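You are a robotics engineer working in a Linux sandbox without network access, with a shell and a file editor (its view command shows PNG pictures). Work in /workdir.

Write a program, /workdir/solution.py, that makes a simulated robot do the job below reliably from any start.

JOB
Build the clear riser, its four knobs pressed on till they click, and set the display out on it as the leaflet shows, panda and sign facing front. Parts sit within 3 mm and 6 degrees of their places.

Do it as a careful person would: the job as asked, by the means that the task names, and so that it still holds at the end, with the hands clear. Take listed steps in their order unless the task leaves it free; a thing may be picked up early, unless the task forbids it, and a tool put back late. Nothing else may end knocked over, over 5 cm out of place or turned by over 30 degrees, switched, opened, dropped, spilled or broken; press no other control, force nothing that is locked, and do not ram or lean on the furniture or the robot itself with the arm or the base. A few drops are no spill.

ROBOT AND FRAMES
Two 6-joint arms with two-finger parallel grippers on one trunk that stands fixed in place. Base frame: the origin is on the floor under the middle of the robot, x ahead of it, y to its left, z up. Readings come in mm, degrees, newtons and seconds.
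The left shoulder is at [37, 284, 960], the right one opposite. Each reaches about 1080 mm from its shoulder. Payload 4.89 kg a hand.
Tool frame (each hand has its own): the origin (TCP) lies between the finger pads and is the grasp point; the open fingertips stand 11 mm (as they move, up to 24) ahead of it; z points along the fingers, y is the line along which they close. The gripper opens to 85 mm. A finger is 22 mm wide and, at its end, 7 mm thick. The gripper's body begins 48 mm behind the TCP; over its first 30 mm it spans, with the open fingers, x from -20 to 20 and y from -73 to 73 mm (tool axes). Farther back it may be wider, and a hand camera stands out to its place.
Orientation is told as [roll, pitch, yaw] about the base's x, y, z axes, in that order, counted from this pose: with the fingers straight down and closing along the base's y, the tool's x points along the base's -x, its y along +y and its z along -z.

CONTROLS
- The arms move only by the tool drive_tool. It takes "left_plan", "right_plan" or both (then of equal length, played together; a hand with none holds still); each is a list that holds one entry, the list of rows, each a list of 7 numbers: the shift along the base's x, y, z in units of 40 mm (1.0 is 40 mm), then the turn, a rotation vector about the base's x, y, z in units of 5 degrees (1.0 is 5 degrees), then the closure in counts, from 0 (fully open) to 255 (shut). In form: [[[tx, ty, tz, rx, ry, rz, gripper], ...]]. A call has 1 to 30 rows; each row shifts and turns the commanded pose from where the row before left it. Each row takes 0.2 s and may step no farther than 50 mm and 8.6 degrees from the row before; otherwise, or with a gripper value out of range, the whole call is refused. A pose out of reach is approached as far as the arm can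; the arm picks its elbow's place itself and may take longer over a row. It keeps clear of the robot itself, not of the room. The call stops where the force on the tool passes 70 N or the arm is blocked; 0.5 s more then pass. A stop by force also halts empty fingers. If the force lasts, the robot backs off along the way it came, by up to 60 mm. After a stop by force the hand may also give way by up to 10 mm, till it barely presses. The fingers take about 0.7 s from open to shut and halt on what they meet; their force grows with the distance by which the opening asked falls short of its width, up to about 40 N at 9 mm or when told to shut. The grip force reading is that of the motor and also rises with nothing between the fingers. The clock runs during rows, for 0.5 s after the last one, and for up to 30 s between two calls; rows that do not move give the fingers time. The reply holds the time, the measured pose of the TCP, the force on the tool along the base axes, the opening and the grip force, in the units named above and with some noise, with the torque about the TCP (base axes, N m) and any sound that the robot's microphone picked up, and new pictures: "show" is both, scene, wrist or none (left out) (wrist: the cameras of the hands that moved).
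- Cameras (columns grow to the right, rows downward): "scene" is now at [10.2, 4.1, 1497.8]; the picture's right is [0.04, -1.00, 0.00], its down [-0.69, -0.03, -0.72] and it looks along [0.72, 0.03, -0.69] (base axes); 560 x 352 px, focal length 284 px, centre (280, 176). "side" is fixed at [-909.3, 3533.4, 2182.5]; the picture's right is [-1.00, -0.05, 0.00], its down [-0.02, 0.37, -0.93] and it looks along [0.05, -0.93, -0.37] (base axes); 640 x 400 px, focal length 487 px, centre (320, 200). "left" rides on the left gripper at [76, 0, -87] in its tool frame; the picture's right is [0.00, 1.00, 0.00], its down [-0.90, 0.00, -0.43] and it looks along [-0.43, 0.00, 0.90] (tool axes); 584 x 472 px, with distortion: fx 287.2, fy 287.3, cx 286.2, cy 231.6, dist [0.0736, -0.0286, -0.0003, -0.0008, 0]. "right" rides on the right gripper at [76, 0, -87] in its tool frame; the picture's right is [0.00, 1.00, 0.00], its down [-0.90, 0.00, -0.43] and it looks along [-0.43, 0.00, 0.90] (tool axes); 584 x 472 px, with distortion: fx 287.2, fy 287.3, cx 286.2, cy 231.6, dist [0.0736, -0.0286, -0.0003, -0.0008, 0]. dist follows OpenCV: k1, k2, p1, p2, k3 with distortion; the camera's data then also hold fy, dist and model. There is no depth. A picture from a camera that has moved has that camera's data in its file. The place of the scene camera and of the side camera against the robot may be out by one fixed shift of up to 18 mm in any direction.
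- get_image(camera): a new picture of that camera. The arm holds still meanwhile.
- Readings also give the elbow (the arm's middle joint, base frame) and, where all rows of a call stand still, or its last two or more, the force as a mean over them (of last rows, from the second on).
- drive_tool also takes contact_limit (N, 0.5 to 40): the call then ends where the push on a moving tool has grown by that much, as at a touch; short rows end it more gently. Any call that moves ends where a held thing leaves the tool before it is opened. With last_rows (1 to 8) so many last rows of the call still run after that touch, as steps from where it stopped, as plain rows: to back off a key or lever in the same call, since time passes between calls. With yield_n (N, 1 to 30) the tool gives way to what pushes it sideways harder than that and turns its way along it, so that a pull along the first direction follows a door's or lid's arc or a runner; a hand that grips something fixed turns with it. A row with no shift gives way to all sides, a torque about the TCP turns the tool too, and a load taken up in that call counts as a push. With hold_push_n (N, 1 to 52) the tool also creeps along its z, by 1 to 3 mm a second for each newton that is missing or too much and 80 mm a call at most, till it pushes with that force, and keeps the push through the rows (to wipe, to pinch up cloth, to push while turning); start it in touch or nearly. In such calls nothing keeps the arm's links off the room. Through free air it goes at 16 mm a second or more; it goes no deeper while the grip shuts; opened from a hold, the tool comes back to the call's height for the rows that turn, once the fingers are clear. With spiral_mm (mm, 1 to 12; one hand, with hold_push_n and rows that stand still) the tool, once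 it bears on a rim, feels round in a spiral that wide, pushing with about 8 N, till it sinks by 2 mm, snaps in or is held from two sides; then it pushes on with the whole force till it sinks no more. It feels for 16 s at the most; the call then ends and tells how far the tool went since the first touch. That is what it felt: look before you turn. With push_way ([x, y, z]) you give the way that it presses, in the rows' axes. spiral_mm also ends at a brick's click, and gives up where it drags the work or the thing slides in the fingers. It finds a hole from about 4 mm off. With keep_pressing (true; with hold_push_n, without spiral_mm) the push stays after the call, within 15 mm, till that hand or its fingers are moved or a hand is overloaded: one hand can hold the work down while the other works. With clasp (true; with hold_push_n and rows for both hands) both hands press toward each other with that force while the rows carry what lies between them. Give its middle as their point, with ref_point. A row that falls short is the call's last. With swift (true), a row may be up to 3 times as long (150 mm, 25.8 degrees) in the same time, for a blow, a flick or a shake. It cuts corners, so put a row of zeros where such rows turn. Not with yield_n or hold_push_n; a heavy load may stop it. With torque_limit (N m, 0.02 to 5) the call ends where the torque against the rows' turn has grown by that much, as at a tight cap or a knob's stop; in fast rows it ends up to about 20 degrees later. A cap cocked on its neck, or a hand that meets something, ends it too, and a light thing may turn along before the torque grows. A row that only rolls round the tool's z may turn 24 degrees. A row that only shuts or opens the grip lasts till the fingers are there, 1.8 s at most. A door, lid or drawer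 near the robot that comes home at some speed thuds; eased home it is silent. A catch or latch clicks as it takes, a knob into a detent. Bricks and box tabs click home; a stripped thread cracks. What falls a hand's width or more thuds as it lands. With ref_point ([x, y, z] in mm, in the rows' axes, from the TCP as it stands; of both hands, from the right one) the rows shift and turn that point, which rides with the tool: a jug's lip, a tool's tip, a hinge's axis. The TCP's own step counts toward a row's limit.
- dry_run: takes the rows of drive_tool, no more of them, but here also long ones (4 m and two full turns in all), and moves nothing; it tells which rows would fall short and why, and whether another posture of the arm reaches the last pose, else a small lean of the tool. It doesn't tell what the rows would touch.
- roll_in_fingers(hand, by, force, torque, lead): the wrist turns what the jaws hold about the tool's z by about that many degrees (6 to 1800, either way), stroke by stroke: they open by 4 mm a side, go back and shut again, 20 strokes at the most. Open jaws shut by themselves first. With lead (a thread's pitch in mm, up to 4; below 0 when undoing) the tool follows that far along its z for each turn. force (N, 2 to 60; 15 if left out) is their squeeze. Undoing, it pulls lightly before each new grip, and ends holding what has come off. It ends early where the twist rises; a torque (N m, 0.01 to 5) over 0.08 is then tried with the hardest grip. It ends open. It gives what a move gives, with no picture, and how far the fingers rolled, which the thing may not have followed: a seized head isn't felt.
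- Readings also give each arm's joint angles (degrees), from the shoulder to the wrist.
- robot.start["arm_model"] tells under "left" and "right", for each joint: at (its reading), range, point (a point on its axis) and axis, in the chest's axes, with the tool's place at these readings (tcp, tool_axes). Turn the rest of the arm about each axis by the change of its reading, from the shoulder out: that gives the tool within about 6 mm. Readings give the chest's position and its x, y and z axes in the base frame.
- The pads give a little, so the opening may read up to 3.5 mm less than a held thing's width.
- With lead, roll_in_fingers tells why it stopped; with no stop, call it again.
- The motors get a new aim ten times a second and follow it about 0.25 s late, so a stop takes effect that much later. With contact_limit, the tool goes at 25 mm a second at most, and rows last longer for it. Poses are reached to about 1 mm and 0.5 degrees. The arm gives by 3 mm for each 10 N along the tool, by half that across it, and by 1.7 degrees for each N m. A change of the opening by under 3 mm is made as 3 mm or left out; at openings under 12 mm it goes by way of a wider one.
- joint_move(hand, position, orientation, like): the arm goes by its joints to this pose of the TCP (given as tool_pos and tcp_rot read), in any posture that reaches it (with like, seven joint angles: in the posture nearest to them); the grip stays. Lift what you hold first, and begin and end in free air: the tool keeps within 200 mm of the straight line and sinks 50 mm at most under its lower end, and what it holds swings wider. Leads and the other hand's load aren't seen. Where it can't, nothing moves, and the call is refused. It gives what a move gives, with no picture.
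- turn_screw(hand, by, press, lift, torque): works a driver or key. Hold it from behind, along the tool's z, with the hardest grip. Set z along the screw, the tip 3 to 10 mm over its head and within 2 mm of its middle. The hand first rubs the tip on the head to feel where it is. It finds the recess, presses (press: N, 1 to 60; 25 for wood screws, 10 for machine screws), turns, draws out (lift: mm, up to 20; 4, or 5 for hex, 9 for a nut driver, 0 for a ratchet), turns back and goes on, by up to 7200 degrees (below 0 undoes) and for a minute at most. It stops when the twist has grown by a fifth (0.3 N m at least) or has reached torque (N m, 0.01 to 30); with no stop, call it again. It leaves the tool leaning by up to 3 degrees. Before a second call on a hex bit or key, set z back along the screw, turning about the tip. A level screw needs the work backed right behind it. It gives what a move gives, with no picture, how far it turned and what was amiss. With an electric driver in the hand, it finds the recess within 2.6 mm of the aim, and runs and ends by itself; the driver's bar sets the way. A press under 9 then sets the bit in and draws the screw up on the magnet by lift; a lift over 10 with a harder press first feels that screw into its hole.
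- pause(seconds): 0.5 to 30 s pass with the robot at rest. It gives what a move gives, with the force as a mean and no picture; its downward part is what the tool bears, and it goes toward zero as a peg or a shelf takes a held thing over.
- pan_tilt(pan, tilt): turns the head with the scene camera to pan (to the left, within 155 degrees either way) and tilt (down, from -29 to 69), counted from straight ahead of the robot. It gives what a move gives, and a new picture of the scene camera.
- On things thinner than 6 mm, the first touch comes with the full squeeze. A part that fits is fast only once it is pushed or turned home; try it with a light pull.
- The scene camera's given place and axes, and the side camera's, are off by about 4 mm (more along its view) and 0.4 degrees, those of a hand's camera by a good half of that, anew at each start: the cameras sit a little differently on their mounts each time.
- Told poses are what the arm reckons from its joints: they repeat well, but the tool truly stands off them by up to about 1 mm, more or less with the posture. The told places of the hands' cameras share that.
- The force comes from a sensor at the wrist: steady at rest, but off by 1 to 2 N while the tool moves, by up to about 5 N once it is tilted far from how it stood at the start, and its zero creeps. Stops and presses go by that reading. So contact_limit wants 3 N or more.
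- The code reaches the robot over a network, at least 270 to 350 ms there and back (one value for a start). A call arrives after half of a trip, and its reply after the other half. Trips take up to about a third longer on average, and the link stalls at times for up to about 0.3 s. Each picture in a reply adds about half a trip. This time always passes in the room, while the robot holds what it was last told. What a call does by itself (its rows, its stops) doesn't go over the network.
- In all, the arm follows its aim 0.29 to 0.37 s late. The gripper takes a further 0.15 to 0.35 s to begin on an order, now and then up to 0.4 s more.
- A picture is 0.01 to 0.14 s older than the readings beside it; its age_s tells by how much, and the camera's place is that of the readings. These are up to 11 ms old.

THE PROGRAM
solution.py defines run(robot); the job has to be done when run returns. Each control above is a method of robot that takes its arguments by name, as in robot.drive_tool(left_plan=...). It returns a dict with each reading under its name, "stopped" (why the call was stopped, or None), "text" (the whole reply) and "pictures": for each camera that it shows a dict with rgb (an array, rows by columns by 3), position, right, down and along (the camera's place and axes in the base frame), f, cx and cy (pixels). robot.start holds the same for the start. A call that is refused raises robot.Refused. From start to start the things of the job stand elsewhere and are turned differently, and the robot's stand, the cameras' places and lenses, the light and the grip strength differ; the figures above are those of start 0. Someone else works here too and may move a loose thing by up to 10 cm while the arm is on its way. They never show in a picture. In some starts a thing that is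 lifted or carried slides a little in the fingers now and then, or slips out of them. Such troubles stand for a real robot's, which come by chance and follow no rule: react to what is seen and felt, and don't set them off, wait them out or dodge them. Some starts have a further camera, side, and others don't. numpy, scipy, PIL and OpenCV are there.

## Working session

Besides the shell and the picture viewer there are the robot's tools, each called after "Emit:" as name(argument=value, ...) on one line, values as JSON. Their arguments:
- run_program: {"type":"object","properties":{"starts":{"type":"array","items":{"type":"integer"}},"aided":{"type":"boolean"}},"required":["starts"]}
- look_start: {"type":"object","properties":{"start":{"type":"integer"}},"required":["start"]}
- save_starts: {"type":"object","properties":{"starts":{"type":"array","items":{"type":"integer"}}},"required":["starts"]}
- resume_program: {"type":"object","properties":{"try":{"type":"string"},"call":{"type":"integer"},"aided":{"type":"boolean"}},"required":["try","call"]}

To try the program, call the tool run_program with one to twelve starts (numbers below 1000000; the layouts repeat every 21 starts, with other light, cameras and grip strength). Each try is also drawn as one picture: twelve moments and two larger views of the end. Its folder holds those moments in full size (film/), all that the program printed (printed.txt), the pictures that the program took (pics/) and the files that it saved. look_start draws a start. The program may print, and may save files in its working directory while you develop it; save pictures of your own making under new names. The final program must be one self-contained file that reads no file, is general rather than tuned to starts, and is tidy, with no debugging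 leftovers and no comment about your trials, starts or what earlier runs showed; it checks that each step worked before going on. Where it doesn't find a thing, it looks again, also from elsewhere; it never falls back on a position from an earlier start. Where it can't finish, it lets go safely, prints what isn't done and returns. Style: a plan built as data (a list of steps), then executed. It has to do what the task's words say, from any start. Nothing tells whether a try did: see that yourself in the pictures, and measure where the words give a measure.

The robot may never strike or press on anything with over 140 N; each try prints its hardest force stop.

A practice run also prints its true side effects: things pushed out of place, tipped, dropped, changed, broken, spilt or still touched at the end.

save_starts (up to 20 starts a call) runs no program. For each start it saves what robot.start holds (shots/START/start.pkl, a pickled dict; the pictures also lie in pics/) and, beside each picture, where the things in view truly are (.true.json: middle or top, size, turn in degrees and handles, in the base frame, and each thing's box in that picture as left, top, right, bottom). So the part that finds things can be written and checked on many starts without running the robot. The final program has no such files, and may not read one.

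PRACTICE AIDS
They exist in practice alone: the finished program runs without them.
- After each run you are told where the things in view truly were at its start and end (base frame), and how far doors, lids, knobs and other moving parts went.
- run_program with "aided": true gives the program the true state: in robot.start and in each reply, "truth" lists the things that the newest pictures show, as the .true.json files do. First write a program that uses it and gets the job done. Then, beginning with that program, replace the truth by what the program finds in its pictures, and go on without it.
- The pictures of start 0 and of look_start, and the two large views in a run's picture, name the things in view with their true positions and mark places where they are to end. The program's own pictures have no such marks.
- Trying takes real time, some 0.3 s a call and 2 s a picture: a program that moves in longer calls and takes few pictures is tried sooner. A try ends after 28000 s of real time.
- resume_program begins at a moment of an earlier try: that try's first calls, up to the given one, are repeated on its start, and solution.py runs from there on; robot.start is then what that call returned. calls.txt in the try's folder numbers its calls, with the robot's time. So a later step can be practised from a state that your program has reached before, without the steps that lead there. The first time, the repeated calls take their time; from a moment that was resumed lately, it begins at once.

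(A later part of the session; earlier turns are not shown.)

```bash
cd /workdir && wc -l src/*.py && cat build.sh && cat runs/034_start112/log.txt | cut -c1-220 | tail -90
```

```text
  121 src/a_geometry.py
  355 src/b_shapes.py
  462 src/c_vision.py
  250 src/d_space.py
   93 src/e_hands.py
  184 src/f_scene.py
  588 src/g_job.py
 2053 total
#!/bin/bash
# build.sh [dev]: join src/*.py into solution.py
cd /workdir
python - "$@" <<'PY'
import glob,sys
s='\n'.join(open(f).read() for f in sorted(glob.glob('src/[a-z]_*.py')))
for a in sys.argv[1:]: s+=open(a+'.py').read()
open('solution.py','w').write(s); compile(s,'solution.py','exec'); print(s.count('\n'),'lines')
PY
 876.7 STEP set knob 3 on its post call 106
 876.7   plan knob upright [756.9 320.1 740. ] -> [797.6 181.8 851.4] L c0.5 w20 o35 | lean 0 roll -3 spare 224 | lean 0 roll -6 spare 135 0.4s
 882.3   #107 l 15 d [-105.6  463.8  -78.4] g 151  -> [756.6, 320.8, 841.8] F [0.4, -0.2, 0.9] w 34.8 0.0 
 882.3   look p036_take_l 
 882.3   confirm knob True n 32 share 0.74 like 0.78 [756.7 321.1 740. ] 0.0 err [-116.3  138.1 -112. ] yaw 0.0 tilt 0.0/0
 884.4   #109 l 2 d [0.1 0.3 0. ] g 151  -> [756.7, 320.6, 842.0] F [0.6, 0.0, 1.2] w 34.8 0.1 
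 888.9   #110 l 17 d [  0.    0.5 -75.7] g 151 {'contact_limit': 6} -> [756.8, 320.7, 767.1] F [-0.2, 0.4, 0.6] w 34.8 0.1 
 891.5   #111 l 4 d [0. 0. 0.] g 204  -> [756.7, 320.7, 767.1] F [-0.3, 0.5, 0.9] w 19.7 21.1 
 896.0   #112 l 17 d [  40.8 -138.9  140.6] g 204  -> [798.0, 181.4, 907.2] F [-0.1, 0.6, 0.8] w 19.7 21.1 
 896.0   look p037_set_down_l held err [-74.8  -1.7  28.1] yaw 0.0 tilt 0.6/0
 896.0   confirm plinth True n 513 share 0.59 like 0.54 [801.3  18.7 740. ] -89.4 err [-0.8 -0.3  0. ] yaw -0.4 tilt 0.0/0
 898.0   #114 l 2 d [-1.   0.3  0. ] g 204  -> [796.6, 181.4, 906.7] F [0.5, 0.2, 0.5] w 19.7 21.2 
 902.2   #115 l 16 d [  0.4   0.3 -30.2] g 204 {'contact_limit': 4} -> [796.9, 182.3, 878.4] F [0.1, -0.2, 3.6] w 19.7 21.0 
 904.5   #116 l 4 d [0. 0. 0.] g 175  -> [796.8, 182.2, 877.5] F [0.3, 0.3, 1.2] w 26.4 0.2 
 906.5   #117 l 4 d [ 0.  0. 41.] g 175  -> [796.8, 182.4, 918.0] F [0.9, -0.1, 0.9] w 26.4 0.0 
 906.5   look p038_check_l 
 906.5   confirm plinth True n 577 share 0.62 like 0.56 [801.   18.5 740. ] -89.4 err [-1.1 -0.5  0. ] yaw -0.4 tilt 0.0/0
 906.5   confirm knob True n 37 share 1.00 like 0.65 [796.6 181.7 851.4] -14.4 err [-76.4  -1.3  -0.6] yaw 0.0 tilt 0.0/0
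 906.5 STEP set knob 4 on its post call 118
 906.5   plan knob upright [776.6 548.3 740. ] -> [ 800.2 -144.5  851.4] L c1.6 w20 o35 | lean 10 roll -22 spare 243 | lean 10 roll -16 spare 25 0.4s
 912.0   #119 l 14 d [ -21.3  365.9 -109.4] g 151  -> [775.1, 547.6, 809.1] F [0.3, 0.6, 1.2] w 34.5 0.0 
 912.0   look p039_take_l 
 912.0   confirm knob True n 50 share 0.93 like 0.90 [776.9 548.4 740. ] 0.0 err [-0.1 -0.6 -0. ] yaw -0.0 tilt 0.0/0
 914.2   #121 l 2 d [0.7 0.8 0. ] g 151  -> [776.2, 548.8, 808.9] F [0.0, 0.1, 1.4] w 34.5 0.0 
 917.2   #122 l 10 d [ -0.4  -0.4 -41. ] g 151 {'contact_limit': 6} -> [776.5, 548.8, 767.3] F [0.0, 0.6, 1.6] w 34.5 0.0 
 919.4   #123 l 4 d [0. 0. 0.] g 204  -> [776.5, 548.7, 767.2] F [0.1, 0.4, 1.2] w 19.7 17.8 
 926.5   #124 l 30 d [  13.6 -400.4  149.2] g 204  -> [789.7, 147.8, 916.7] F [-0.7, 0.5, 1.3] w 19.7 17.3 
 931.8   #125 l 21 d [   9.9 -292.6   -9.1] g 204  -> [798.3, -144.1, 907.0] F [0.2, 0.9, 1.0] w 19.7 17.5 
 931.8   look p040_set_down_l held err [-78.6  -1.4  27.7] yaw 0.0 tilt 0.4/0
 931.8   confirm plinth True n 459 share 0.73 like 0.58 [801.5  18.5 740. ] -89.4 err [-0.6 -0.5  0. ] yaw -0.4 tilt 0.0/0
 933.9   #127 l 2 d [ 2.2 -0.1  0. ] g 204  -> [801.8, -144.1, 907.2] F [-0.1, 0.6, 1.0] w 19.7 16.9 
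 938.1   #128 l 16 d [ -1.3  -0.1 -30.6] g 204 {'contact_limit': 4} -> [799.8, -143.9, 879.0] F [-0.6, 0.7, 4.4] w 19.7 17.1 
 940.3   #129 l 4 d [0. 0. 0.] g 175  -> [800.0, -144.0, 876.9] F [0.0, 0.1, 1.9] w 26.7 0.0 
 942.2   #130 l 4 d [ 0.  0. 43.] g 175  -> [799.5, -144.2, 919.9] F [0.4, 0.8, 1.2] w 26.7 0.1 
 942.2   look p041_check_l 
 942.2   confirm plinth True n 486 share 0.80 like 0.61 [801.6  18.5 740. ] -89.4 err [-0.5 -0.5  0. ] yaw -0.4 tilt 0.0/0
 942.2   confirm knob True n 38 share 1.00 like 0.69 [ 800.5 -144.7  851.4] -44.4 err [-76.5  -1.7  -0.6] yaw 0.0 tilt 0.0/0
 942.2 STEP press knob 1 till it clicks call 131
 947.6   #132 l 13 d [ 74.3 326.3   5.2] g 255  -> [873.7, 182.6, 924.8] F [0.8, 0.0, 0.1] w 0.0 28.2 
 947.6   look p042_press_knob_l 
 947.6   confirm plinth True n 564 share 0.64 like 0.36 [801.2  18.7 740. ] -89.4 err [-0.9 -0.3  0. ] yaw -0.4 tilt 0.0/0
 949.7   #134 l 2 d [-0.4 -0.4  0. ] g 255  -> [873.8, 181.6, 924.9] F [0.6, 0.2, 0.5] w 0.0 29.2 
 953.5   #135 l 15 d [ -0.5   0.6 -36.4] g 255 {'contact_limit': 4} -> [873.8, 182.3, 893.8] F [0.9, 0.1, 1.8] w 0.0 29.3 stopped in row 15: TOUCH
 956.5   #136 l 10 d [0. 0. 0.] g 255 {'hold_push_n': 20} -> [875.0, 181.7, 892.4] F [0.2, -0.8, 19.3] w 0.0 26.0 heard: snap
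 958.0   #137 l 2 d [0.  0.  4.3] g 255  -> [874.8, 181.5, 892.5] F [0.8, 0.2, 12.8] w 0.0 26.2 
 959.5   #138 l 2 d [0.  0.  2.7] g 255  -> [874.1, 181.7, 892.4] F [1.5, -0.3, 9.4] w 0.0 26.1 
 960.9   #139 l 2 d [0.  0.  1.9] g 255  -> [873.6, 181.8, 892.7] F [1.1, -0.2, 6.4] w 0.0 25.3 
 962.9   #140 l 4 d [ 0.   0.  32.4] g 255  -> [872.8, 181.6, 922.3] F [0.8, 0.2, -0.5] w 0.0 28.9 
 962.9 STEP press knob 2 till it clicks call 140
 967.4   #141 l 16 d [-242.8  338.4  137.7] g 255  -> [630.2, 519.9, 1059.9] F [0.8, -0.5, 0.7] w 0.0 28.9 
 972.6   #142 r 17 d [ 246.4  376.6 -135.6] g 255  -> [875.7, -143.6, 923.9] F [-0.1, 0.0, -0.5] w 0.0 26.9 
 972.6   look p043_press_knob_r 
 972.6   confirm plinth True n 365 share 0.48 like 0.38 [801.6  18.9 740. ] -89.4 err [-0.5 -0.1  0. ] yaw -0.4 tilt 0.0/0
 974.8   #144 r 2 d [1.5 0.8 0. ] g 255  -> [878.0, -143.1, 924.0] F [-0.6, 0.1, -0.3] w 0.0 27.0 
 978.6   #145 r 15 d [ -0.8   0.3 -35.5] g 255 {'contact_limit': 4} -> [876.8, -142.1, 893.9] F [0.1, -0.4, 0.0] w 0.0 27.3 stopped in row 15: TOUCH
 981.6   #146 r 10 d [0. 0. 0.] g 255 {'hold_push_n': 20} -> [877.2, -141.7, 892.4] F [0.0, 1.4, 19.4] w 0.0 25.3 
 983.0   #147 r 2 d [0.  0.  4.4] g 255  -> [877.2, -141.7, 892.9] F [-0.4, 1.0, 13.3] w 0.0 25.8 
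 984.5   #148 r 2 d [0.  0.  2.8] g 255  -> [876.9, -142.1, 893.3] F [-0.1, 0.9, 9.8] w 0.0 26.1 
 985.9   #149 r 2 d [0. 0. 2.] g 255  -> [877.1, -141.9, 893.4] F [-0.3, 0.7, 6.0] w 0.0 26.2 
 988.9   #150 r 10 d [0. 0. 0.] g 255 {'hold_push_n': 35} -> [877.6, -141.2, 892.0] F [-1.0, 1.5, 36.7] w 0.0 25.4 heard: snap
 990.3   #151 r 2 d [0.  0.  8.7] g 255  -> [877.1, -141.4, 892.2] F [-0.8, 1.2, 20.7] w 0.0 26.2 
 991.7   #152 r 2 d [0.  0.  4.7] g 255  -> [877.1, -141.6, 892.2] F [-0.3, 1.1, 14.1] w 0.0 26.3 
 993.1   #153 r 2 d [0. 0. 3.] g 255  -> [877.0, -142.0, 892.3] F [0.0, 0.8, 9.2] w 0.0 25.6 
 995.0   #154 r 4 d [ 0.   0.  32.7] g 255  -> [876.0, -142.7, 919.3] F [0.2, -0.1, -0.8] w 0.0 27.0 
 995.0 STEP press knob 3 till it clicks call 154
 999.5   #155 r 16 d [-246.  -377.3  140.7] g 255  -> [630.0, -519.8, 1060.0] F [0.2, 0.2, -0.1] w 0.0 26.8 
1003.9   #156 l 16 d [ 167.2 -338.1 -141.3] g 255  -> [797.3, 181.5, 918.4] F [0.2, 0.4, -0.1] w 0.0 28.9 
1003.9   look p044_press_knob_l 
1003.9   confirm plinth True n 562 share 0.64 like 0.57 [801.1  18.6 740. ] -89.4 err [-1.  -0.4  0. ] yaw -0.4 tilt 0.0/0
1006.0   #158 l 2 d [-0.4  0.1  0. ] g 255  -> [797.2, 181.5, 918.5] F [0.1, 0.7, -0.4] w 0.0 28.9 
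1009.3   #159 l 14 d [ -0.3   0.1 -30.9] g 255 {'contact_limit': 4} -> [796.6, 181.9, 893.3] F [-0.2, 0.5, 1.5] w 0.0 28.7 stopped in row 12: TOUCH
1012.4   #160 l 10 d [0. 0. 0.] g 255 {'hold_push_n': 20} -> [797.6, 181.6, 892.3] F [-1.4, 1.0, 21.0] w 0.0 26.0 heard: snap
1013.8   #161 l 2 d [0.  0.  4.8] g 255  -> [796.9, 181.3, 892.3] F [-0.6, 0.8, 11.1] w 0.0 26.1 
1015.2   #162 l 2 d [0.  0.  2.3] g 255  -> [797.3, 181.8, 892.4] F [-0.3, 0.2, 7.9] w 0.0 25.9 
1016.6   #163 l 2 d [0.  0.  1.5] g 255  -> [797.2, 181.6, 892.4] F [-0.2, 0.9, 3.9] w 0.0 28.9 
1018.6   #164 l 4 d [ 0.   0.  26.3] g 255  -> [796.9, 181.9, 916.3] F [0.3, 0.5, 0.6] w 0.0 29.0 
1018.6 STEP press knob 4 till it clicks call 164
1022.9   #165 l 15 d [-166.9  338.1  143.7] g 255  -> [630.1, 519.7, 1060.3] F [0.5, 0.0, 0.6] w 0.0 29.5 
1027.5   #166 r 17 d [ 170.4  375.4 -141.4] g 255  -> [800.6, -143.7, 918.6] F [0.3, -0.4, -0.3] w 0.0 27.0 
1027.5   look p045_press_knob_r 
1027.5   confirm plinth True n 492 share 0.63 like 0.56 [801.7  18.9 740. ] -89.4 err [-0.4 -0.1  0. ] yaw -0.4 tilt 0.0/0
1029.8   #168 r 2 d [ 0.4 -0.4  0. ] g 255  -> [800.6, -145.1, 918.7] F [0.1, -0.1, -0.4] w 0.0 26.9 
1033.2   #169 r 14 d [  0.4   1.  -31.1] g 255 {'contact_limit': 4} -> [801.6, -143.6, 893.2] F [-0.2, 0.2, 0.5] w 0.0 26.4 stopped in row 12: TOUCH
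1036.2   #170 r 10 d [0. 0. 0.] g 255 {'hold_push_n': 20} -> [802.2, -143.2, 892.1] F [-1.5, -1.0, 20.5] w 0.0 25.7 heard: snap
1037.7   #171 r 2 d [0.  0.  4.6] g 255  -> [801.3, -143.5, 892.2] F [-0.2, -0.1, 11.0] w 0.0 26.2 
1039.1   #172 r 2 d [0.  0.  2.2] g 255  -> [801.4, -143.5, 892.2] F [-0.2, -0.3, 7.1] w 0.0 25.6 
1040.5   #173 r 2 d [0.  0.  1.3] g 255  -> [801.5, -143.5, 892.2] F [-0.2, -0.3, 5.7] w 0.0 25.7 
1042.3   #174 r 4 d [ 0.   0.  26.5] g 255  -> [801.4, -143.4, 915.5] F [0.1, 0.1, -0.7] w 0.0 27.1 
1042.3 END cpu 21 calls 174 pics 45
1042.3 PRINT GRADE knob unseen; knob unseen; knob unseen; knob unseen; BAD tub far y41 t0; BAD tub far y41 t0; BAD panda far y-167 t0; BAD dish far y84 t0; BAD truffle far y0 t0; BAD truffle far y0 t0; BAD truffle far y0
```

```bash
cd /workdir && cat src/g_job.py
```

```text
# ------------------------------------------------------------------------------------- the job

OVERVIEW = {1: [(620, 480, 0), (830, 420, -8), (700, 150, -3)],
            -1: [(720, -450, -3), (830, -200, -8), (620, -80, 0)]}
# Where along the deck the camera looks, from how far, and the tool's yaw and pitch.
CALIBRATION = [(110, 260, -70, 0), (110, 185, -40, 8), (-80, 185, -40, -8), (-80, 260, 20, 0),
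               (-80, 185, 70, 8), (110, 185, 70, -8), (110, 260, 130, 0), (20, 200, 140, -12)]
HIGH = TABLE + 170                              # the fingers pass over any loose thing from here
PEGS = ["post", *[f"{colour} tin" for colour in SOCKETS]]     # these can stick in their holes
FEELERS = [0 * X, *1.4 * about(Z, [0, 120, 240, 60, 180, 300])[:, :3, 0]]   # aims around a hole


class Failure(Exception):
    """The job cannot go on."""


class Job:
    """The robot's skills, and what it knows."""

    def __init__(self, robot):
        self.hands = {1: Hand(robot, "left", 1), -1: Hand(robot, "right", -1)}
        self.scene, self.first_views = Scene(), []
        self.placed, self.clicked = {}, set()

    # ---- moving about

    def travel(self, hand, goal, gap=25):
        """Bring the hand, with what it holds, over the goal and clear of everything."""
        body = np.vstack([gripper_skin(round(opening)) for opening in (hand.opening, hand.asked)])
        if hand.held:
            load = thing_skin(hand.held.shape)
            body = np.vstack([body, np.c_[apply(inverse(hand.grasp), load[:, :3]), load[:, 3]]])
        carried = self.scene.riders(hand.held) if hand.held else []
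        relief = Relief([thing for thing in self.scene.things if thing not in carried])
        path = relief.route(hand.side, hand.tool, goal, body, gap)
        hand.go(path[:2] + path[3::2] + path[-1:], 20 if hand.held else 49)

    def park(self, hand):
        rest = tool_pose((630, 520 * hand.side, 1060), (0, 0, 0))
        if length(place_of(hand.tool) - place_of(rest)) > 10:
            self.travel(hand, rest)

    def use(self, side):
        """The hand of this side, once the other one is out of its way."""
        self.park(self.hands[-side])
        return self.hands[side]

    def view_from(self, hand, pose):
        self.travel(hand, pose)
        return hand.look()

    def overview(self, side):
        hand = self.use(side)
        return [self.view_from(hand, tool_pose((x, y, 1080), (0, pitch, 0)))
                for x, y, pitch in OVERVIEW[side]]

    def look_around(self, point, distance, pitch, yaws):
        """Views of a point from several sides."""
        busy = [side for side, hand in self.hands.items() if hand.held]
        hand = self.use(busy[0] if busy else 1 if point[1] > 0 else -1)
        if not busy:
            hand.asked = OPEN
        return [self.view_from(hand, vantage(point, distance, (0, pitch, yaw))) for yaw in yaws]

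    # ---- finding things

    def survey(self):
        views = self.first_views = []
        for side, hand in self.hands.items():
            views += self.overview(side)
            hand.lens.grey = balance(views[-3:])
        self.scene.sides = ConvexHull(table_outline(views)).equations
        self.scene.things = [Thing(kind, frame(), lost=True) for kind in INVENTORY]
        for thing in self.scene.things:
            thing.lost = not self.scene.discover(thing, views)

    def list_parts(self):
        """Add the posts, which stand in their rack, and the sign, which stands in its holder."""
        rack, holder = self.scene.one("rack"), self.scene.one("sign in holder")
        front = 0 if holder.pose[0, 1] > 0 else 180
        self.scene.things += [Thing("sign", holder.pose @ level(0, 0, 6, front), holder, 12)]
        self.scene.things += [Thing("post", rack.pose @ level(x, y, 5), rack, 13)
                              for x, y in RACK_HOLES]

    def lookouts(self, last):
        """Ever more views in which to search, each with how far from the last place to do so."""
        if self.scene.inland(last) > -50:
            yield self.look_around(last, 330, -5, (-60, 0, 60)), 220
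        yield self.overview(1) + self.overview(-1), np.inf
        for y, x in product((-420, -140, 140, 420), (700, 950)):
            yield self.look_around(np.array([x, y, TABLE]), 330, -10, (-100, 100)), np.inf

    def search(self, thing):
        """Look for a lost thing: on the seats that it may still be on, around where it was,
        and then all over the table."""
        last, mistaken = thing.centre * (1, 1, 0) + TABLE * Z, []
        for hand in self.hands.values():
            if hand.tool[2, 3] < HIGH:
                self.travel(hand, raised(hand.tool, HIGH - hand.tool[2, 3]))
        for seat in thing.seats:
            near = length(place_of(seat.pose)[:2] - last[:2]) < 100
            if near and (seat.rim or thing.kind not in PORTABLE):
                seat.receive(thing)
                if self.inspect(thing):
                    return
        for views, within in self.lookouts(last):
            for _ in range(3):
                if not self.scene.discover(thing, views, thing.shape.rests, last, within, mistaken):
                    break
                mistaken.append(thing.centre)
                if self.examine(thing):
                    return
        raise Failure(f"the {thing.kind} is nowhere to be seen")

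    def inspect(self, thing):
        """Whether close views show the thing on its seat, or aslant in the mouth of it."""
        views = self.look_around(thing.centre, 190 + thing.shape.radius / 2, -15, (-50, 50))
        if thing.on:
            self.see(thing.on, *views)
        if not self.sits(thing, views) and thing.kind in PEGS:
            thing.lost = not self.scene.stuck(thing, views)
        return not thing.lost

    def examine(self, thing):
        """Whether close views from all round show the thing; they tell how it rests."""
        thing.lost = False
        stance = (170, 0) if thing.kind == "post" else (min(130 + 2 * thing.shape.radius, 330), -18)
        views = self.look_around(thing.centre, *stance, (-120, -40, 40, 120))
        thing.lost = not self.scene.identify(thing, views)
        return not thing.lost

    def sits(self, thing, views):
        """Whether the views show the thing on the seat that it was given."""
        seat = thing.pose
        thing.lost = not self.scene.confirm(thing, views)
        if thing.rim and thing.kind != "deck":
            thing.pose = seat
        return not thing.lost

    def see(self, thing, *views):
        """Update the pose of a thing that should be in the views."""
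        if not self.scene.confirm(thing, views):
            thing.lose()
            raise Setback(f"the {thing.kind} is not where it was")

    def glance(self, hand, thing):
        """Update the pose of what is under the hand, from higher up if too little of it shows."""
        here, view = hand.tool, hand.look()
        if not [self.scene.confirm(body, [view]) for body in thing.stack][-1]:
            view = self.view_from(hand, raised(here, 110))
            self.see(thing.stack[-1], view)
            self.travel(hand, here, 16)
        return view

    def look_about(self, point):
        """Check that the things on the table around a point still stand where they did."""
        views = self.look_around(point, 330, -5, (-60, 0, 60))
        for thing in self.scene.without():
            near = not (thing.on or thing.measured) and length(thing.centre - point) < 170
            if near and not self.scene.confirm(thing, views):
                thing.lose()

    def look_at_ends(self, thing, hand):
        ends = apply(thing.pose, [(-110, 20, 20), (110, 20, 20)])
        return [self.view_from(hand, vantage(end, 270, (0, -5, 0))) for end in ends]

    def measure(self, side=1):
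        """Fix the pose of the plinth, along with all that is set in it."""
        plinth = self.scene.one("plinth")
        views = self.look_at_ends(self.scene.one("deck") if self.scene.one("deck").on else plinth,
                                  self.use(side))
        self.see(plinth, *views)
        plinth.measured = True
        return views

    def calibrate(self, side):
        deck, hand = self.scene.one("deck"), self.use(side)
        middle = deck.centre * (1, 1, 0) + TABLE * Z
        views = [self.view_from(hand, vantage(middle + side * along * Y, far, (0, pitch, -side * yaw)))
                 for along, far, yaw, pitch in CALIBRATION]
        self.scene.sharpen(deck, views, (12, 8, 5))
        if calibrate(deck, views, self.scene.without(deck)) < 1000:
            hand.lens.error = np.zeros(7)
            deck.lose()
            raise Setback("the pictures of the deck disagree")

    def review(self):
        """Go over the first pictures again, now that the cameras are known better."""
        for view in self.first_views:
            view.correct()
        for thing in self.scene.without(self.scene.one("deck")):
            if thing.on is None:
                self.scene.confirm(thing, self.first_views)

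    # ---- taking, carrying and setting down

    def plan(self, thing, goal, start=None):
        """The best move of a thing to the goal, from where it is or from another pose."""
        others = self.scene.without(*self.scene.riders(thing))
        if start is not None:
            thing = Thing(thing.kind, start)
        before = Relief(others if thing.kind == "plinth" else others + self.scene.riders(thing))
        return choose_move(thing, goal, before, Relief(others), handles(thing.kind, thing.rest))

    def take(self, thing, move):
        hand = self.use(move.side)
        hand.asked, planned = move.opening, thing.pose
        self.travel(hand, planned @ move.grasp)
        seen = thing.stack[-1]
        if seen.kind != "post":             # a lying post hardly shows from here
            self.glance(hand, thing)
        if not close(thing.pose, planned, 12):
            raise Setback(f"the {thing.kind} has moved")
        grip = thing.pose @ move.grasp
        thing.misses += 1
        if hand.lower(grip, limit=6) > 2.5:
            self.look_about(thing.centre)
            thing.lose()
            raise Setback(f"the fingers met something above the {thing.kind}")
        hand.move_fingers(move.handle.width - move.handle.squeeze)
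        if abs(hand.opening - move.handle.width) > min(move.handle.squeeze - 1.3, 3.5):
            hand.move_fingers(move.opening)
            self.travel(hand, hand.tool)
            thing.lose()
            raise Setback(f"the fingers did not close on the {thing.kind} as they should")
        miss = inverse(grip) @ hand.tool
        hand.grasp = move.grasp @ frame(place_of(miss) * (1, 0, 1))
        hand.held, hand.handle, hand.tries = thing, move.handle, 0
        if seen.kind == "sign in holder":
            seen.kind = "holder"
        thing.seats = [thing.seat]
        thing.attach(None)
        thing.rim, thing.measured, thing.misses = 0, False, 0
        return hand

    def release(self, hand):
        hand.held, width = None, hand.opening
        hand.move_fingers(width + hand.handle.gap)
        if hand.opening < width + 2.5:
            hand.move_fingers(width + hand.handle.gap + 4)
        self.travel(hand, hand.tool)

    def insert(self, hand, goal, rim):
        """Lower the held thing into its hole or onto its peg, feeling round for it if need be."""
        def height():
            return hand.tool[2, 3] - (goal @ hand.grasp)[2, 3]

        def sink(offset):
            hand.lower(frame(offset) @ goal @ hand.grasp, rim + 8)
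            if height() > 3 and hand.press(8) < 5 and height() > 1:     # it is on its way in
                hand.lower(raised(hand.tool, -height()), rim)
            return height() < 3

        if sink(FEELERS[0]):
            return
        # It has missed, or it has slid down in the fingers: a touch beside the seat tells which.
        hand.rise(rim + 6)
        beside = frame(6 * hand.tool[:3, 1] + rim * Z) @ goal
        slid = max(hand.lower(beside @ hand.grasp, 45), 0)
        hand.grasp = raised(hand.grasp, slid)
        for offset in FEELERS:
            hand.rise(max(rim - height(), 0) + 5)
            if sink(offset):
                return
        hand.press(10, spiral_mm=5)
        if height() > 3:
            raise Setback(f"the {hand.held.kind} does not go down into its place")

    def set_down(self, hand, seat):
        """Bring the held thing to the seat, let go of it there and look at it."""
        thing = self.use(hand.side).held
        if seat.rim or not close(thing.pose, seat.pose, 8):     # else it is only slid into place
            self.travel(hand, seat.pose @ hand.grasp, np.clip(hand.slack() + 5, 18, 52))
            if thing.kind == "deck":
                best_fit(thing, raised(thing.pose, [0, -6, -12, -18]), [hand.look()], [])
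                hand.grasp = inverse(thing.pose) @ hand.tool
            elif seat.base:
                self.glance(hand, seat.base)
        hand.clicked = False
        if seat.rim:
            self.insert(hand, seat.pose, seat.rim)
        else:
            hand.lower(raised(seat.pose @ hand.grasp, hand.handle.hover), 10)
        if hand.clicked:
            self.clicked.add(thing)
        seat.receive(thing)
        self.release(hand)
        if not self.check(hand, thing):
            raise Setback(f"the {thing.kind} is not where it was put")

    def check(self, hand, thing):
        """Whether a thing that the hand has just let go of is where it should be."""
        if thing.on is None:
            return self.examine(thing)
        if thing.kind == "deck":
            seat, views = thing.seat, self.look_at_ends(thing, hand)
            thing.lost = not best_fit(thing, raised(thing.pose, [0, 6, 12]), views, [])
            if seat.holds(thing):
                seat.receive(thing)
        elif thing.kind == "sign":
            view = self.view_from(hand, vantage(thing.centre, 190, (0, -20, 0)))
            if self.sits(thing, [view]):
                read_sign(thing, view)
        else:
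            self.sits(thing, [self.glance(hand, thing.on)])
        return not thing.lost

    def deliver(self, hand):
        """Set the held thing down: on its goal or, after two tries, back where it came from;
        failing that too, on whatever is under it."""
        thing, choice = hand.held, hand.tries // 2
        hand.tries += 1
        if choice < len(thing.seats):
            self.set_down(hand, thing.seats[choice])
            return
        height = apply(thing.pose, thing.shape.points)[:, 2].min() - TABLE
        hand.lower(raised(hand.tool, -height))
        self.release(hand)
        thing.lost = True

    def carry(self, thing, move, seat):
        hand = self.take(thing, move)
        thing.seats.insert(0, Seat(seat.base, seat.place @ move.spin, seat.rim))
        self.deliver(hand)

    def transfer(self, thing, seat):
        """Move the thing to the seat if that can be done at once, else to a spot on the way.
        A thing that has fallen over is first stood up, if it can stand."""
        fallen = thing.rest != "upright" and thing.shape.rests[0] == "upright"
        if thing.kind == "sign" and thing.pose[2, 1] > 0.5:     # face down, it goes in backwards
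            seat = Seat(seat.base, seat.place @ about(Z, 180), seat.rim)
        move = None if fallen else self.plan(thing, seat.pose)
        if move and thing.kind == "deck":
            self.measure(move.side)
        if move:
            self.carry(thing, move, seat)
        elif not self.relay(thing, None if fallen else seat.pose):
            self.clear_around(thing)

    def relay(self, thing, goal=None, reserved=()):
        """Carry the thing to a free spot on the table, if there is one from which it can get to
        the goal or, without one, onto its feet. Tells whether there was."""
        near = thing.centre if goal is None else place_of(goal)
        spots = list(islice(self.scene.free_spots(thing, near, reserved), 10))
        rests = [rest for rest in thing.shape.rests if rest in ("upright", *LYING)]
        for rest, spot, yaw in product(rests[:1] if thing.rest == "upright" else rests,
                                       spots, (-90, 0, 90, 180)):
            seat = Seat(None, level(*spot, yaw) @ thing.shape.resting(rest))
            move = self.plan(thing, seat.pose)
            goals = level(*spot, [-90, 0, 90, 180]) if goal is None else [goal]
            if move and any(self.plan(thing, onward, seat.pose) for onward in goals):
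                self.carry(thing, move, seat)
                return True
        return False

    # ---- making room

    def clear(self, blockers, room):
        """Carry the first of the blockers that can be taken out of the room that a thing needs."""
        if not any(self.relay(blocker, reserved=room) for blocker in blockers):
            raise Failure(f"there is no way to get at the {room[0].kind}")

    def clear_around(self, thing):
        """Make room for the fingers by moving the nearest loose thing."""
        gaps = {other: length(other.centre - thing.centre) - other.shape.radius - thing.shape.radius
                for other in self.scene.without(thing) if other.loose}
        room = [Thing(thing.kind, pose) for pose in level(*grid((-50, 50), (-50, 50), 0)) @ thing.pose]
        self.clear([other for other in sorted(gaps, key=gaps.get) if gaps[other] < 45], room)

    def slide(self, thing, goals, costs):
        """Drag the thing over the table to the cheapest goal, or clear one thing from its way."""
        share = np.linspace(0, 1, 25)
        index, bulge_x, bulge_y = grid(range(len(goals)), (0, -40, 40), (0, -50, 50, -100, 100))
        places = np.linspace(place_of(thing.pose), place_of(goals[index]), 25, axis=1)
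        places += np.c_[bulge_x, bulge_y, 0 * index][:, None] * np.sin(np.pi * share)[:, None]
        yaws = yaw_of(thing.pose) + np.outer(wrap(yaw_of(goals[index]) - yaw_of(thing.pose)), share)
        paths = frame(places) @ about(Z, yaws)
        others, blocked = self.scene.in_the_way(thing, paths[:, 2:], 7)
        movable = np.array([other.loose for other in others])
        cost = costs[index] + np.hypot(bulge_x, bulge_y) / 60 + blocked @ np.where(movable, 3, 100)
        cost += 0.7 * self.scene.in_the_way(thing, paths[:, -1:], 25)[1].sum(1)
        best = cost.argmin()
        path, blockers = paths[best], list(compress(others, blocked[best] & movable))
        if (blocked[best] & ~movable).any():
            raise Failure(f"there is no room to slide the {thing.kind}")
        if blockers:
            self.clear(blockers, [Thing(thing.kind, pose) for pose in path[::3]])
            return
        move = self.plan(thing, path[-1])
        if move is None:
            raise Failure(f"there is no way to take the {thing.kind}")
        hand = self.take(thing, move)
        thing.seats = []
        drift = place_of(thing.pose) - place_of(path[0])
        hand.go(frame(np.outer(1 - share, drift))[1:] @ path[1:] @ hand.grasp, 12)
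        self.release(hand)
        thing.pose = level(*thing.pose[:2, 3], TABLE, yaw_of(thing.pose))
        self.see(thing, self.view_from(hand, raised(hand.tool, 70)))

    # ---- the steps; those that return False have done a part of their work and are called again

    def park_deck(self):
        deck = self.scene.one("deck")
        yaw = -90 if deck.pose[0, 1] > 0 else 90
        spare = self.scene.inland(place_of(deck.pose) * X) - (30 if yaw < 0 else 42)
        if abs(spare) < 6 and abs(yaw_of(deck.pose) - yaw) < 2.5:
            return True
        sideways = np.arange(-60, 61, 20)
        self.slide(deck, level(deck.pose[0, 3] - spare, deck.pose[1, 3] + sideways, TABLE, yaw),
                   abs(sideways) / 40)
        return False

    def draw_plinth(self):
        plinth, deck = self.scene.one("plinth"), self.scene.one("deck")
        x = deck.pose[0, 3] + (182 if deck.pose[0, 1] > 0 else 165)
        ys = np.arange(-60, 141, 10)
        self.slide(plinth, level(x, ys, TABLE, -90), ((ys - 55) / 55) ** 2)
        return bool(abs(plinth.pose[0, 3] - x) < 10 and abs(yaw_of(plinth.pose) + 90) < 5)

    def look_ahead(self, steps):
        """Bring forward any part that those set up before it would keep the hands from."""
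        def cost(thing, relief):
            move = choose_move(thing, thing.pose, relief, relief, handles(thing.kind, thing.rest))
            return move.cost if move else np.inf

        standing = [self.scene.one(kind) for kind in ("plinth", "rack", "leaflet")]
        now = Relief(standing)
        for kind, base, place, _ in (step.details for step in steps):
            for thing in self.scene.all(kind):
                if thing.loose and cost(thing, Relief(standing)) > cost(thing, now) + 12:
                    if not self.relay(thing, reserved=[thing, *standing]):
                        self.clear_around(thing)
                    return False
            under = next(thing for thing in standing if thing.kind == base)
            standing.append(Thing(kind, under.pose @ level(*place)))
        return True

    def put(self, kind, base, place, rim):
        seat = Seat(self.scene.one(base), level(*place), rim)
        taken = [thing for key, thing in self.placed.items() if key != (kind, place)]
        thing = min((thing for thing in self.scene.all(kind) if thing not in taken),
                    key=lambda thing: length(thing.centre - place_of(seat.pose)))
        if not seat.holds(thing):
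            self.transfer(thing, seat)
            return False
        self.placed[kind, place], thing.measured = thing, True
        return True

    def press_knob(self, kind, base, place, rim):
        if not self.put(kind, base, place, rim):
            return False
        knob = self.placed[kind, place]
        if knob in self.clicked:
            return True
        relief = Relief(self.scene.without(knob))
        move = choose_move(knob, knob.pose, relief, relief, [KNOB_TOP])
        if move is None:
            raise Failure("there is no way to reach the knob")
        hand = self.use(move.side)
        hand.asked, hand.clicked = 0, False
        self.travel(hand, knob.pose @ move.grasp)
        self.glance(hand, knob.on)
        if abs(hand.lower(raised(knob.pose @ move.grasp, -6), 14) - 6) > 4:
            knob.lose()
            raise Setback("the fingertips do not bear on the knob")
        for force in (20, 35, 50):
            reached = hand.press(force, 2)
            if hand.clicked:
                break
        self.travel(hand, hand.tool)
        if not hand.clicked and reached < 46:
            raise Setback("the knob has not clicked")
        return True

    def check_posts(self, steps):
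        """Look at the posts again, for a jolt may unseat one, and put right any that need it."""
        if not all(self.inspect(post) for post in self.scene.all("post")):
            raise Setback("a post has left its hole")
        return all(step.action(self, *step.details) for step in steps)

    def look_over(self, steps):
        """Look at everything on the deck again, and go through these steps once more."""
        views = self.measure(1 if self.hands[1].tool[1, 3] < 400 else -1)
        for thing in self.scene.riders(self.scene.one("deck"))[1:]:
            self.see(thing, *views)
        return all(step.action(self, *step.details) for step in steps)

    def finish(self):
        for hand in self.hands.values():
            self.park(hand)

    # ---- keeping at it

    def recover(self):
        """Find again what is lost, and set down what is still held."""
        for thing in self.scene.things:
            if thing.lost:
                self.search(thing)
        for hand in self.hands.values():
            if hand.held:
                self.deliver(hand)

    def attempt(self, step):
        for _ in range(20):
            try:
                self.recover()
                if step.action(self, *step.details) is not False:
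                    return
            except Setback as setback:
                print(f"{step.title}: {setback}; trying again")
        raise Failure("too many attempts")

    def give_up(self):
        """Put back what is held and move the hands clear."""
        for hand in self.hands.values():
            hand.tries = max(hand.tries, 2)
            while hand.held and hand.tries < 8:
                with suppress(Setback):
                    self.deliver(hand)
        with suppress(Setback):
            self.finish()


@dataclass(frozen=True)
class Step:
    title: str
    action: object
    details: tuple = ()


def put(title, kind, base, at, height, rim=0):
    return Step(title, Job.put, (kind, base, (*at, height), rim))


POST_FOOT = 7
LOOSE_KNOB = POST_FOOT + SHOULDER + DECK_TOP + 1.4
POSTS = [put(f"stand post {n} in the plinth", "post", "plinth", at, POST_FOOT, rim=13)
         for n, at in enumerate(POST_HOLES, 1)]
FRONT_ROW = [
    put("stand the sign in its slot", "sign", "plinth", SLOT, PLINTH_TOP, rim=12),
    *[put(f"set the {colour} tin in its socket", f"{colour} tin", "plinth", at, 6, rim=14)
      for colour, at in SOCKETS.items()],
]
DECK = put("lay the deck on the posts", "deck", "plinth", (0, 35.5), POST_FOOT + SHOULDER, rim=15)
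KNOBS = [put(f"set knob {n} on its post", "knob", "plinth", at, LOOSE_KNOB, rim=8.5)
         for n, at in enumerate(POST_HOLES, 1)]
DISPLAY = [
    *[put(f"set the {kind} on its mark", kind, "deck", MARKS[kind], DECK_TOP)
      for kind in ("green tub", "red tub", "dish", "panda")],
    *[put(f"lay truffle {n} in the dish", "truffle", "dish", (0, y), DISH_FLOOR)
      for n, y in enumerate((0, 29, -29), 1)],
]
PLAN = [
    Step("find the parts", Job.survey),
    Step("count the posts and the sign", Job.list_parts),
    Step("calibrate the right camera", Job.calibrate, (-1,)),
    Step("calibrate the left camera", Job.calibrate, (1,)),
    Step("place the parts more exactly", Job.review),
    Step("slide the deck to the table's edge", Job.park_deck),
    Step("draw the plinth within reach", Job.draw_plinth),
    Step("bring forward what the riser would shut off", Job.look_ahead,
         (POSTS + FRONT_ROW + [DECK] + KNOBS + DISPLAY,)),
    Step("measure the plinth", Job.measure),
    *POSTS,
    *FRONT_ROW,
    Step("check that the posts stand straight", Job.check_posts, (POSTS,)),
    DECK,
    *KNOBS,
    *[Step(f"press knob {n} till it clicks", Job.press_knob, step.details)
      for n, step in enumerate(KNOBS, 1)],
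    Step("measure the riser", Job.measure),
    *DISPLAY,
    Step("look the display over", Job.look_over, (DISPLAY,)),
    Step("move the hands clear", Job.finish),
]


def run(robot):
    job = Job(robot)
    for index, step in enumerate(PLAN):
        try:
            job.attempt(step)
        except Failure as failure:
            job.give_up()
            print(f"Stopped: {failure}. Not done:", "; ".join(step.title for step in PLAN[index:]))
            return
    print("The riser is built and the display is set out.")
```

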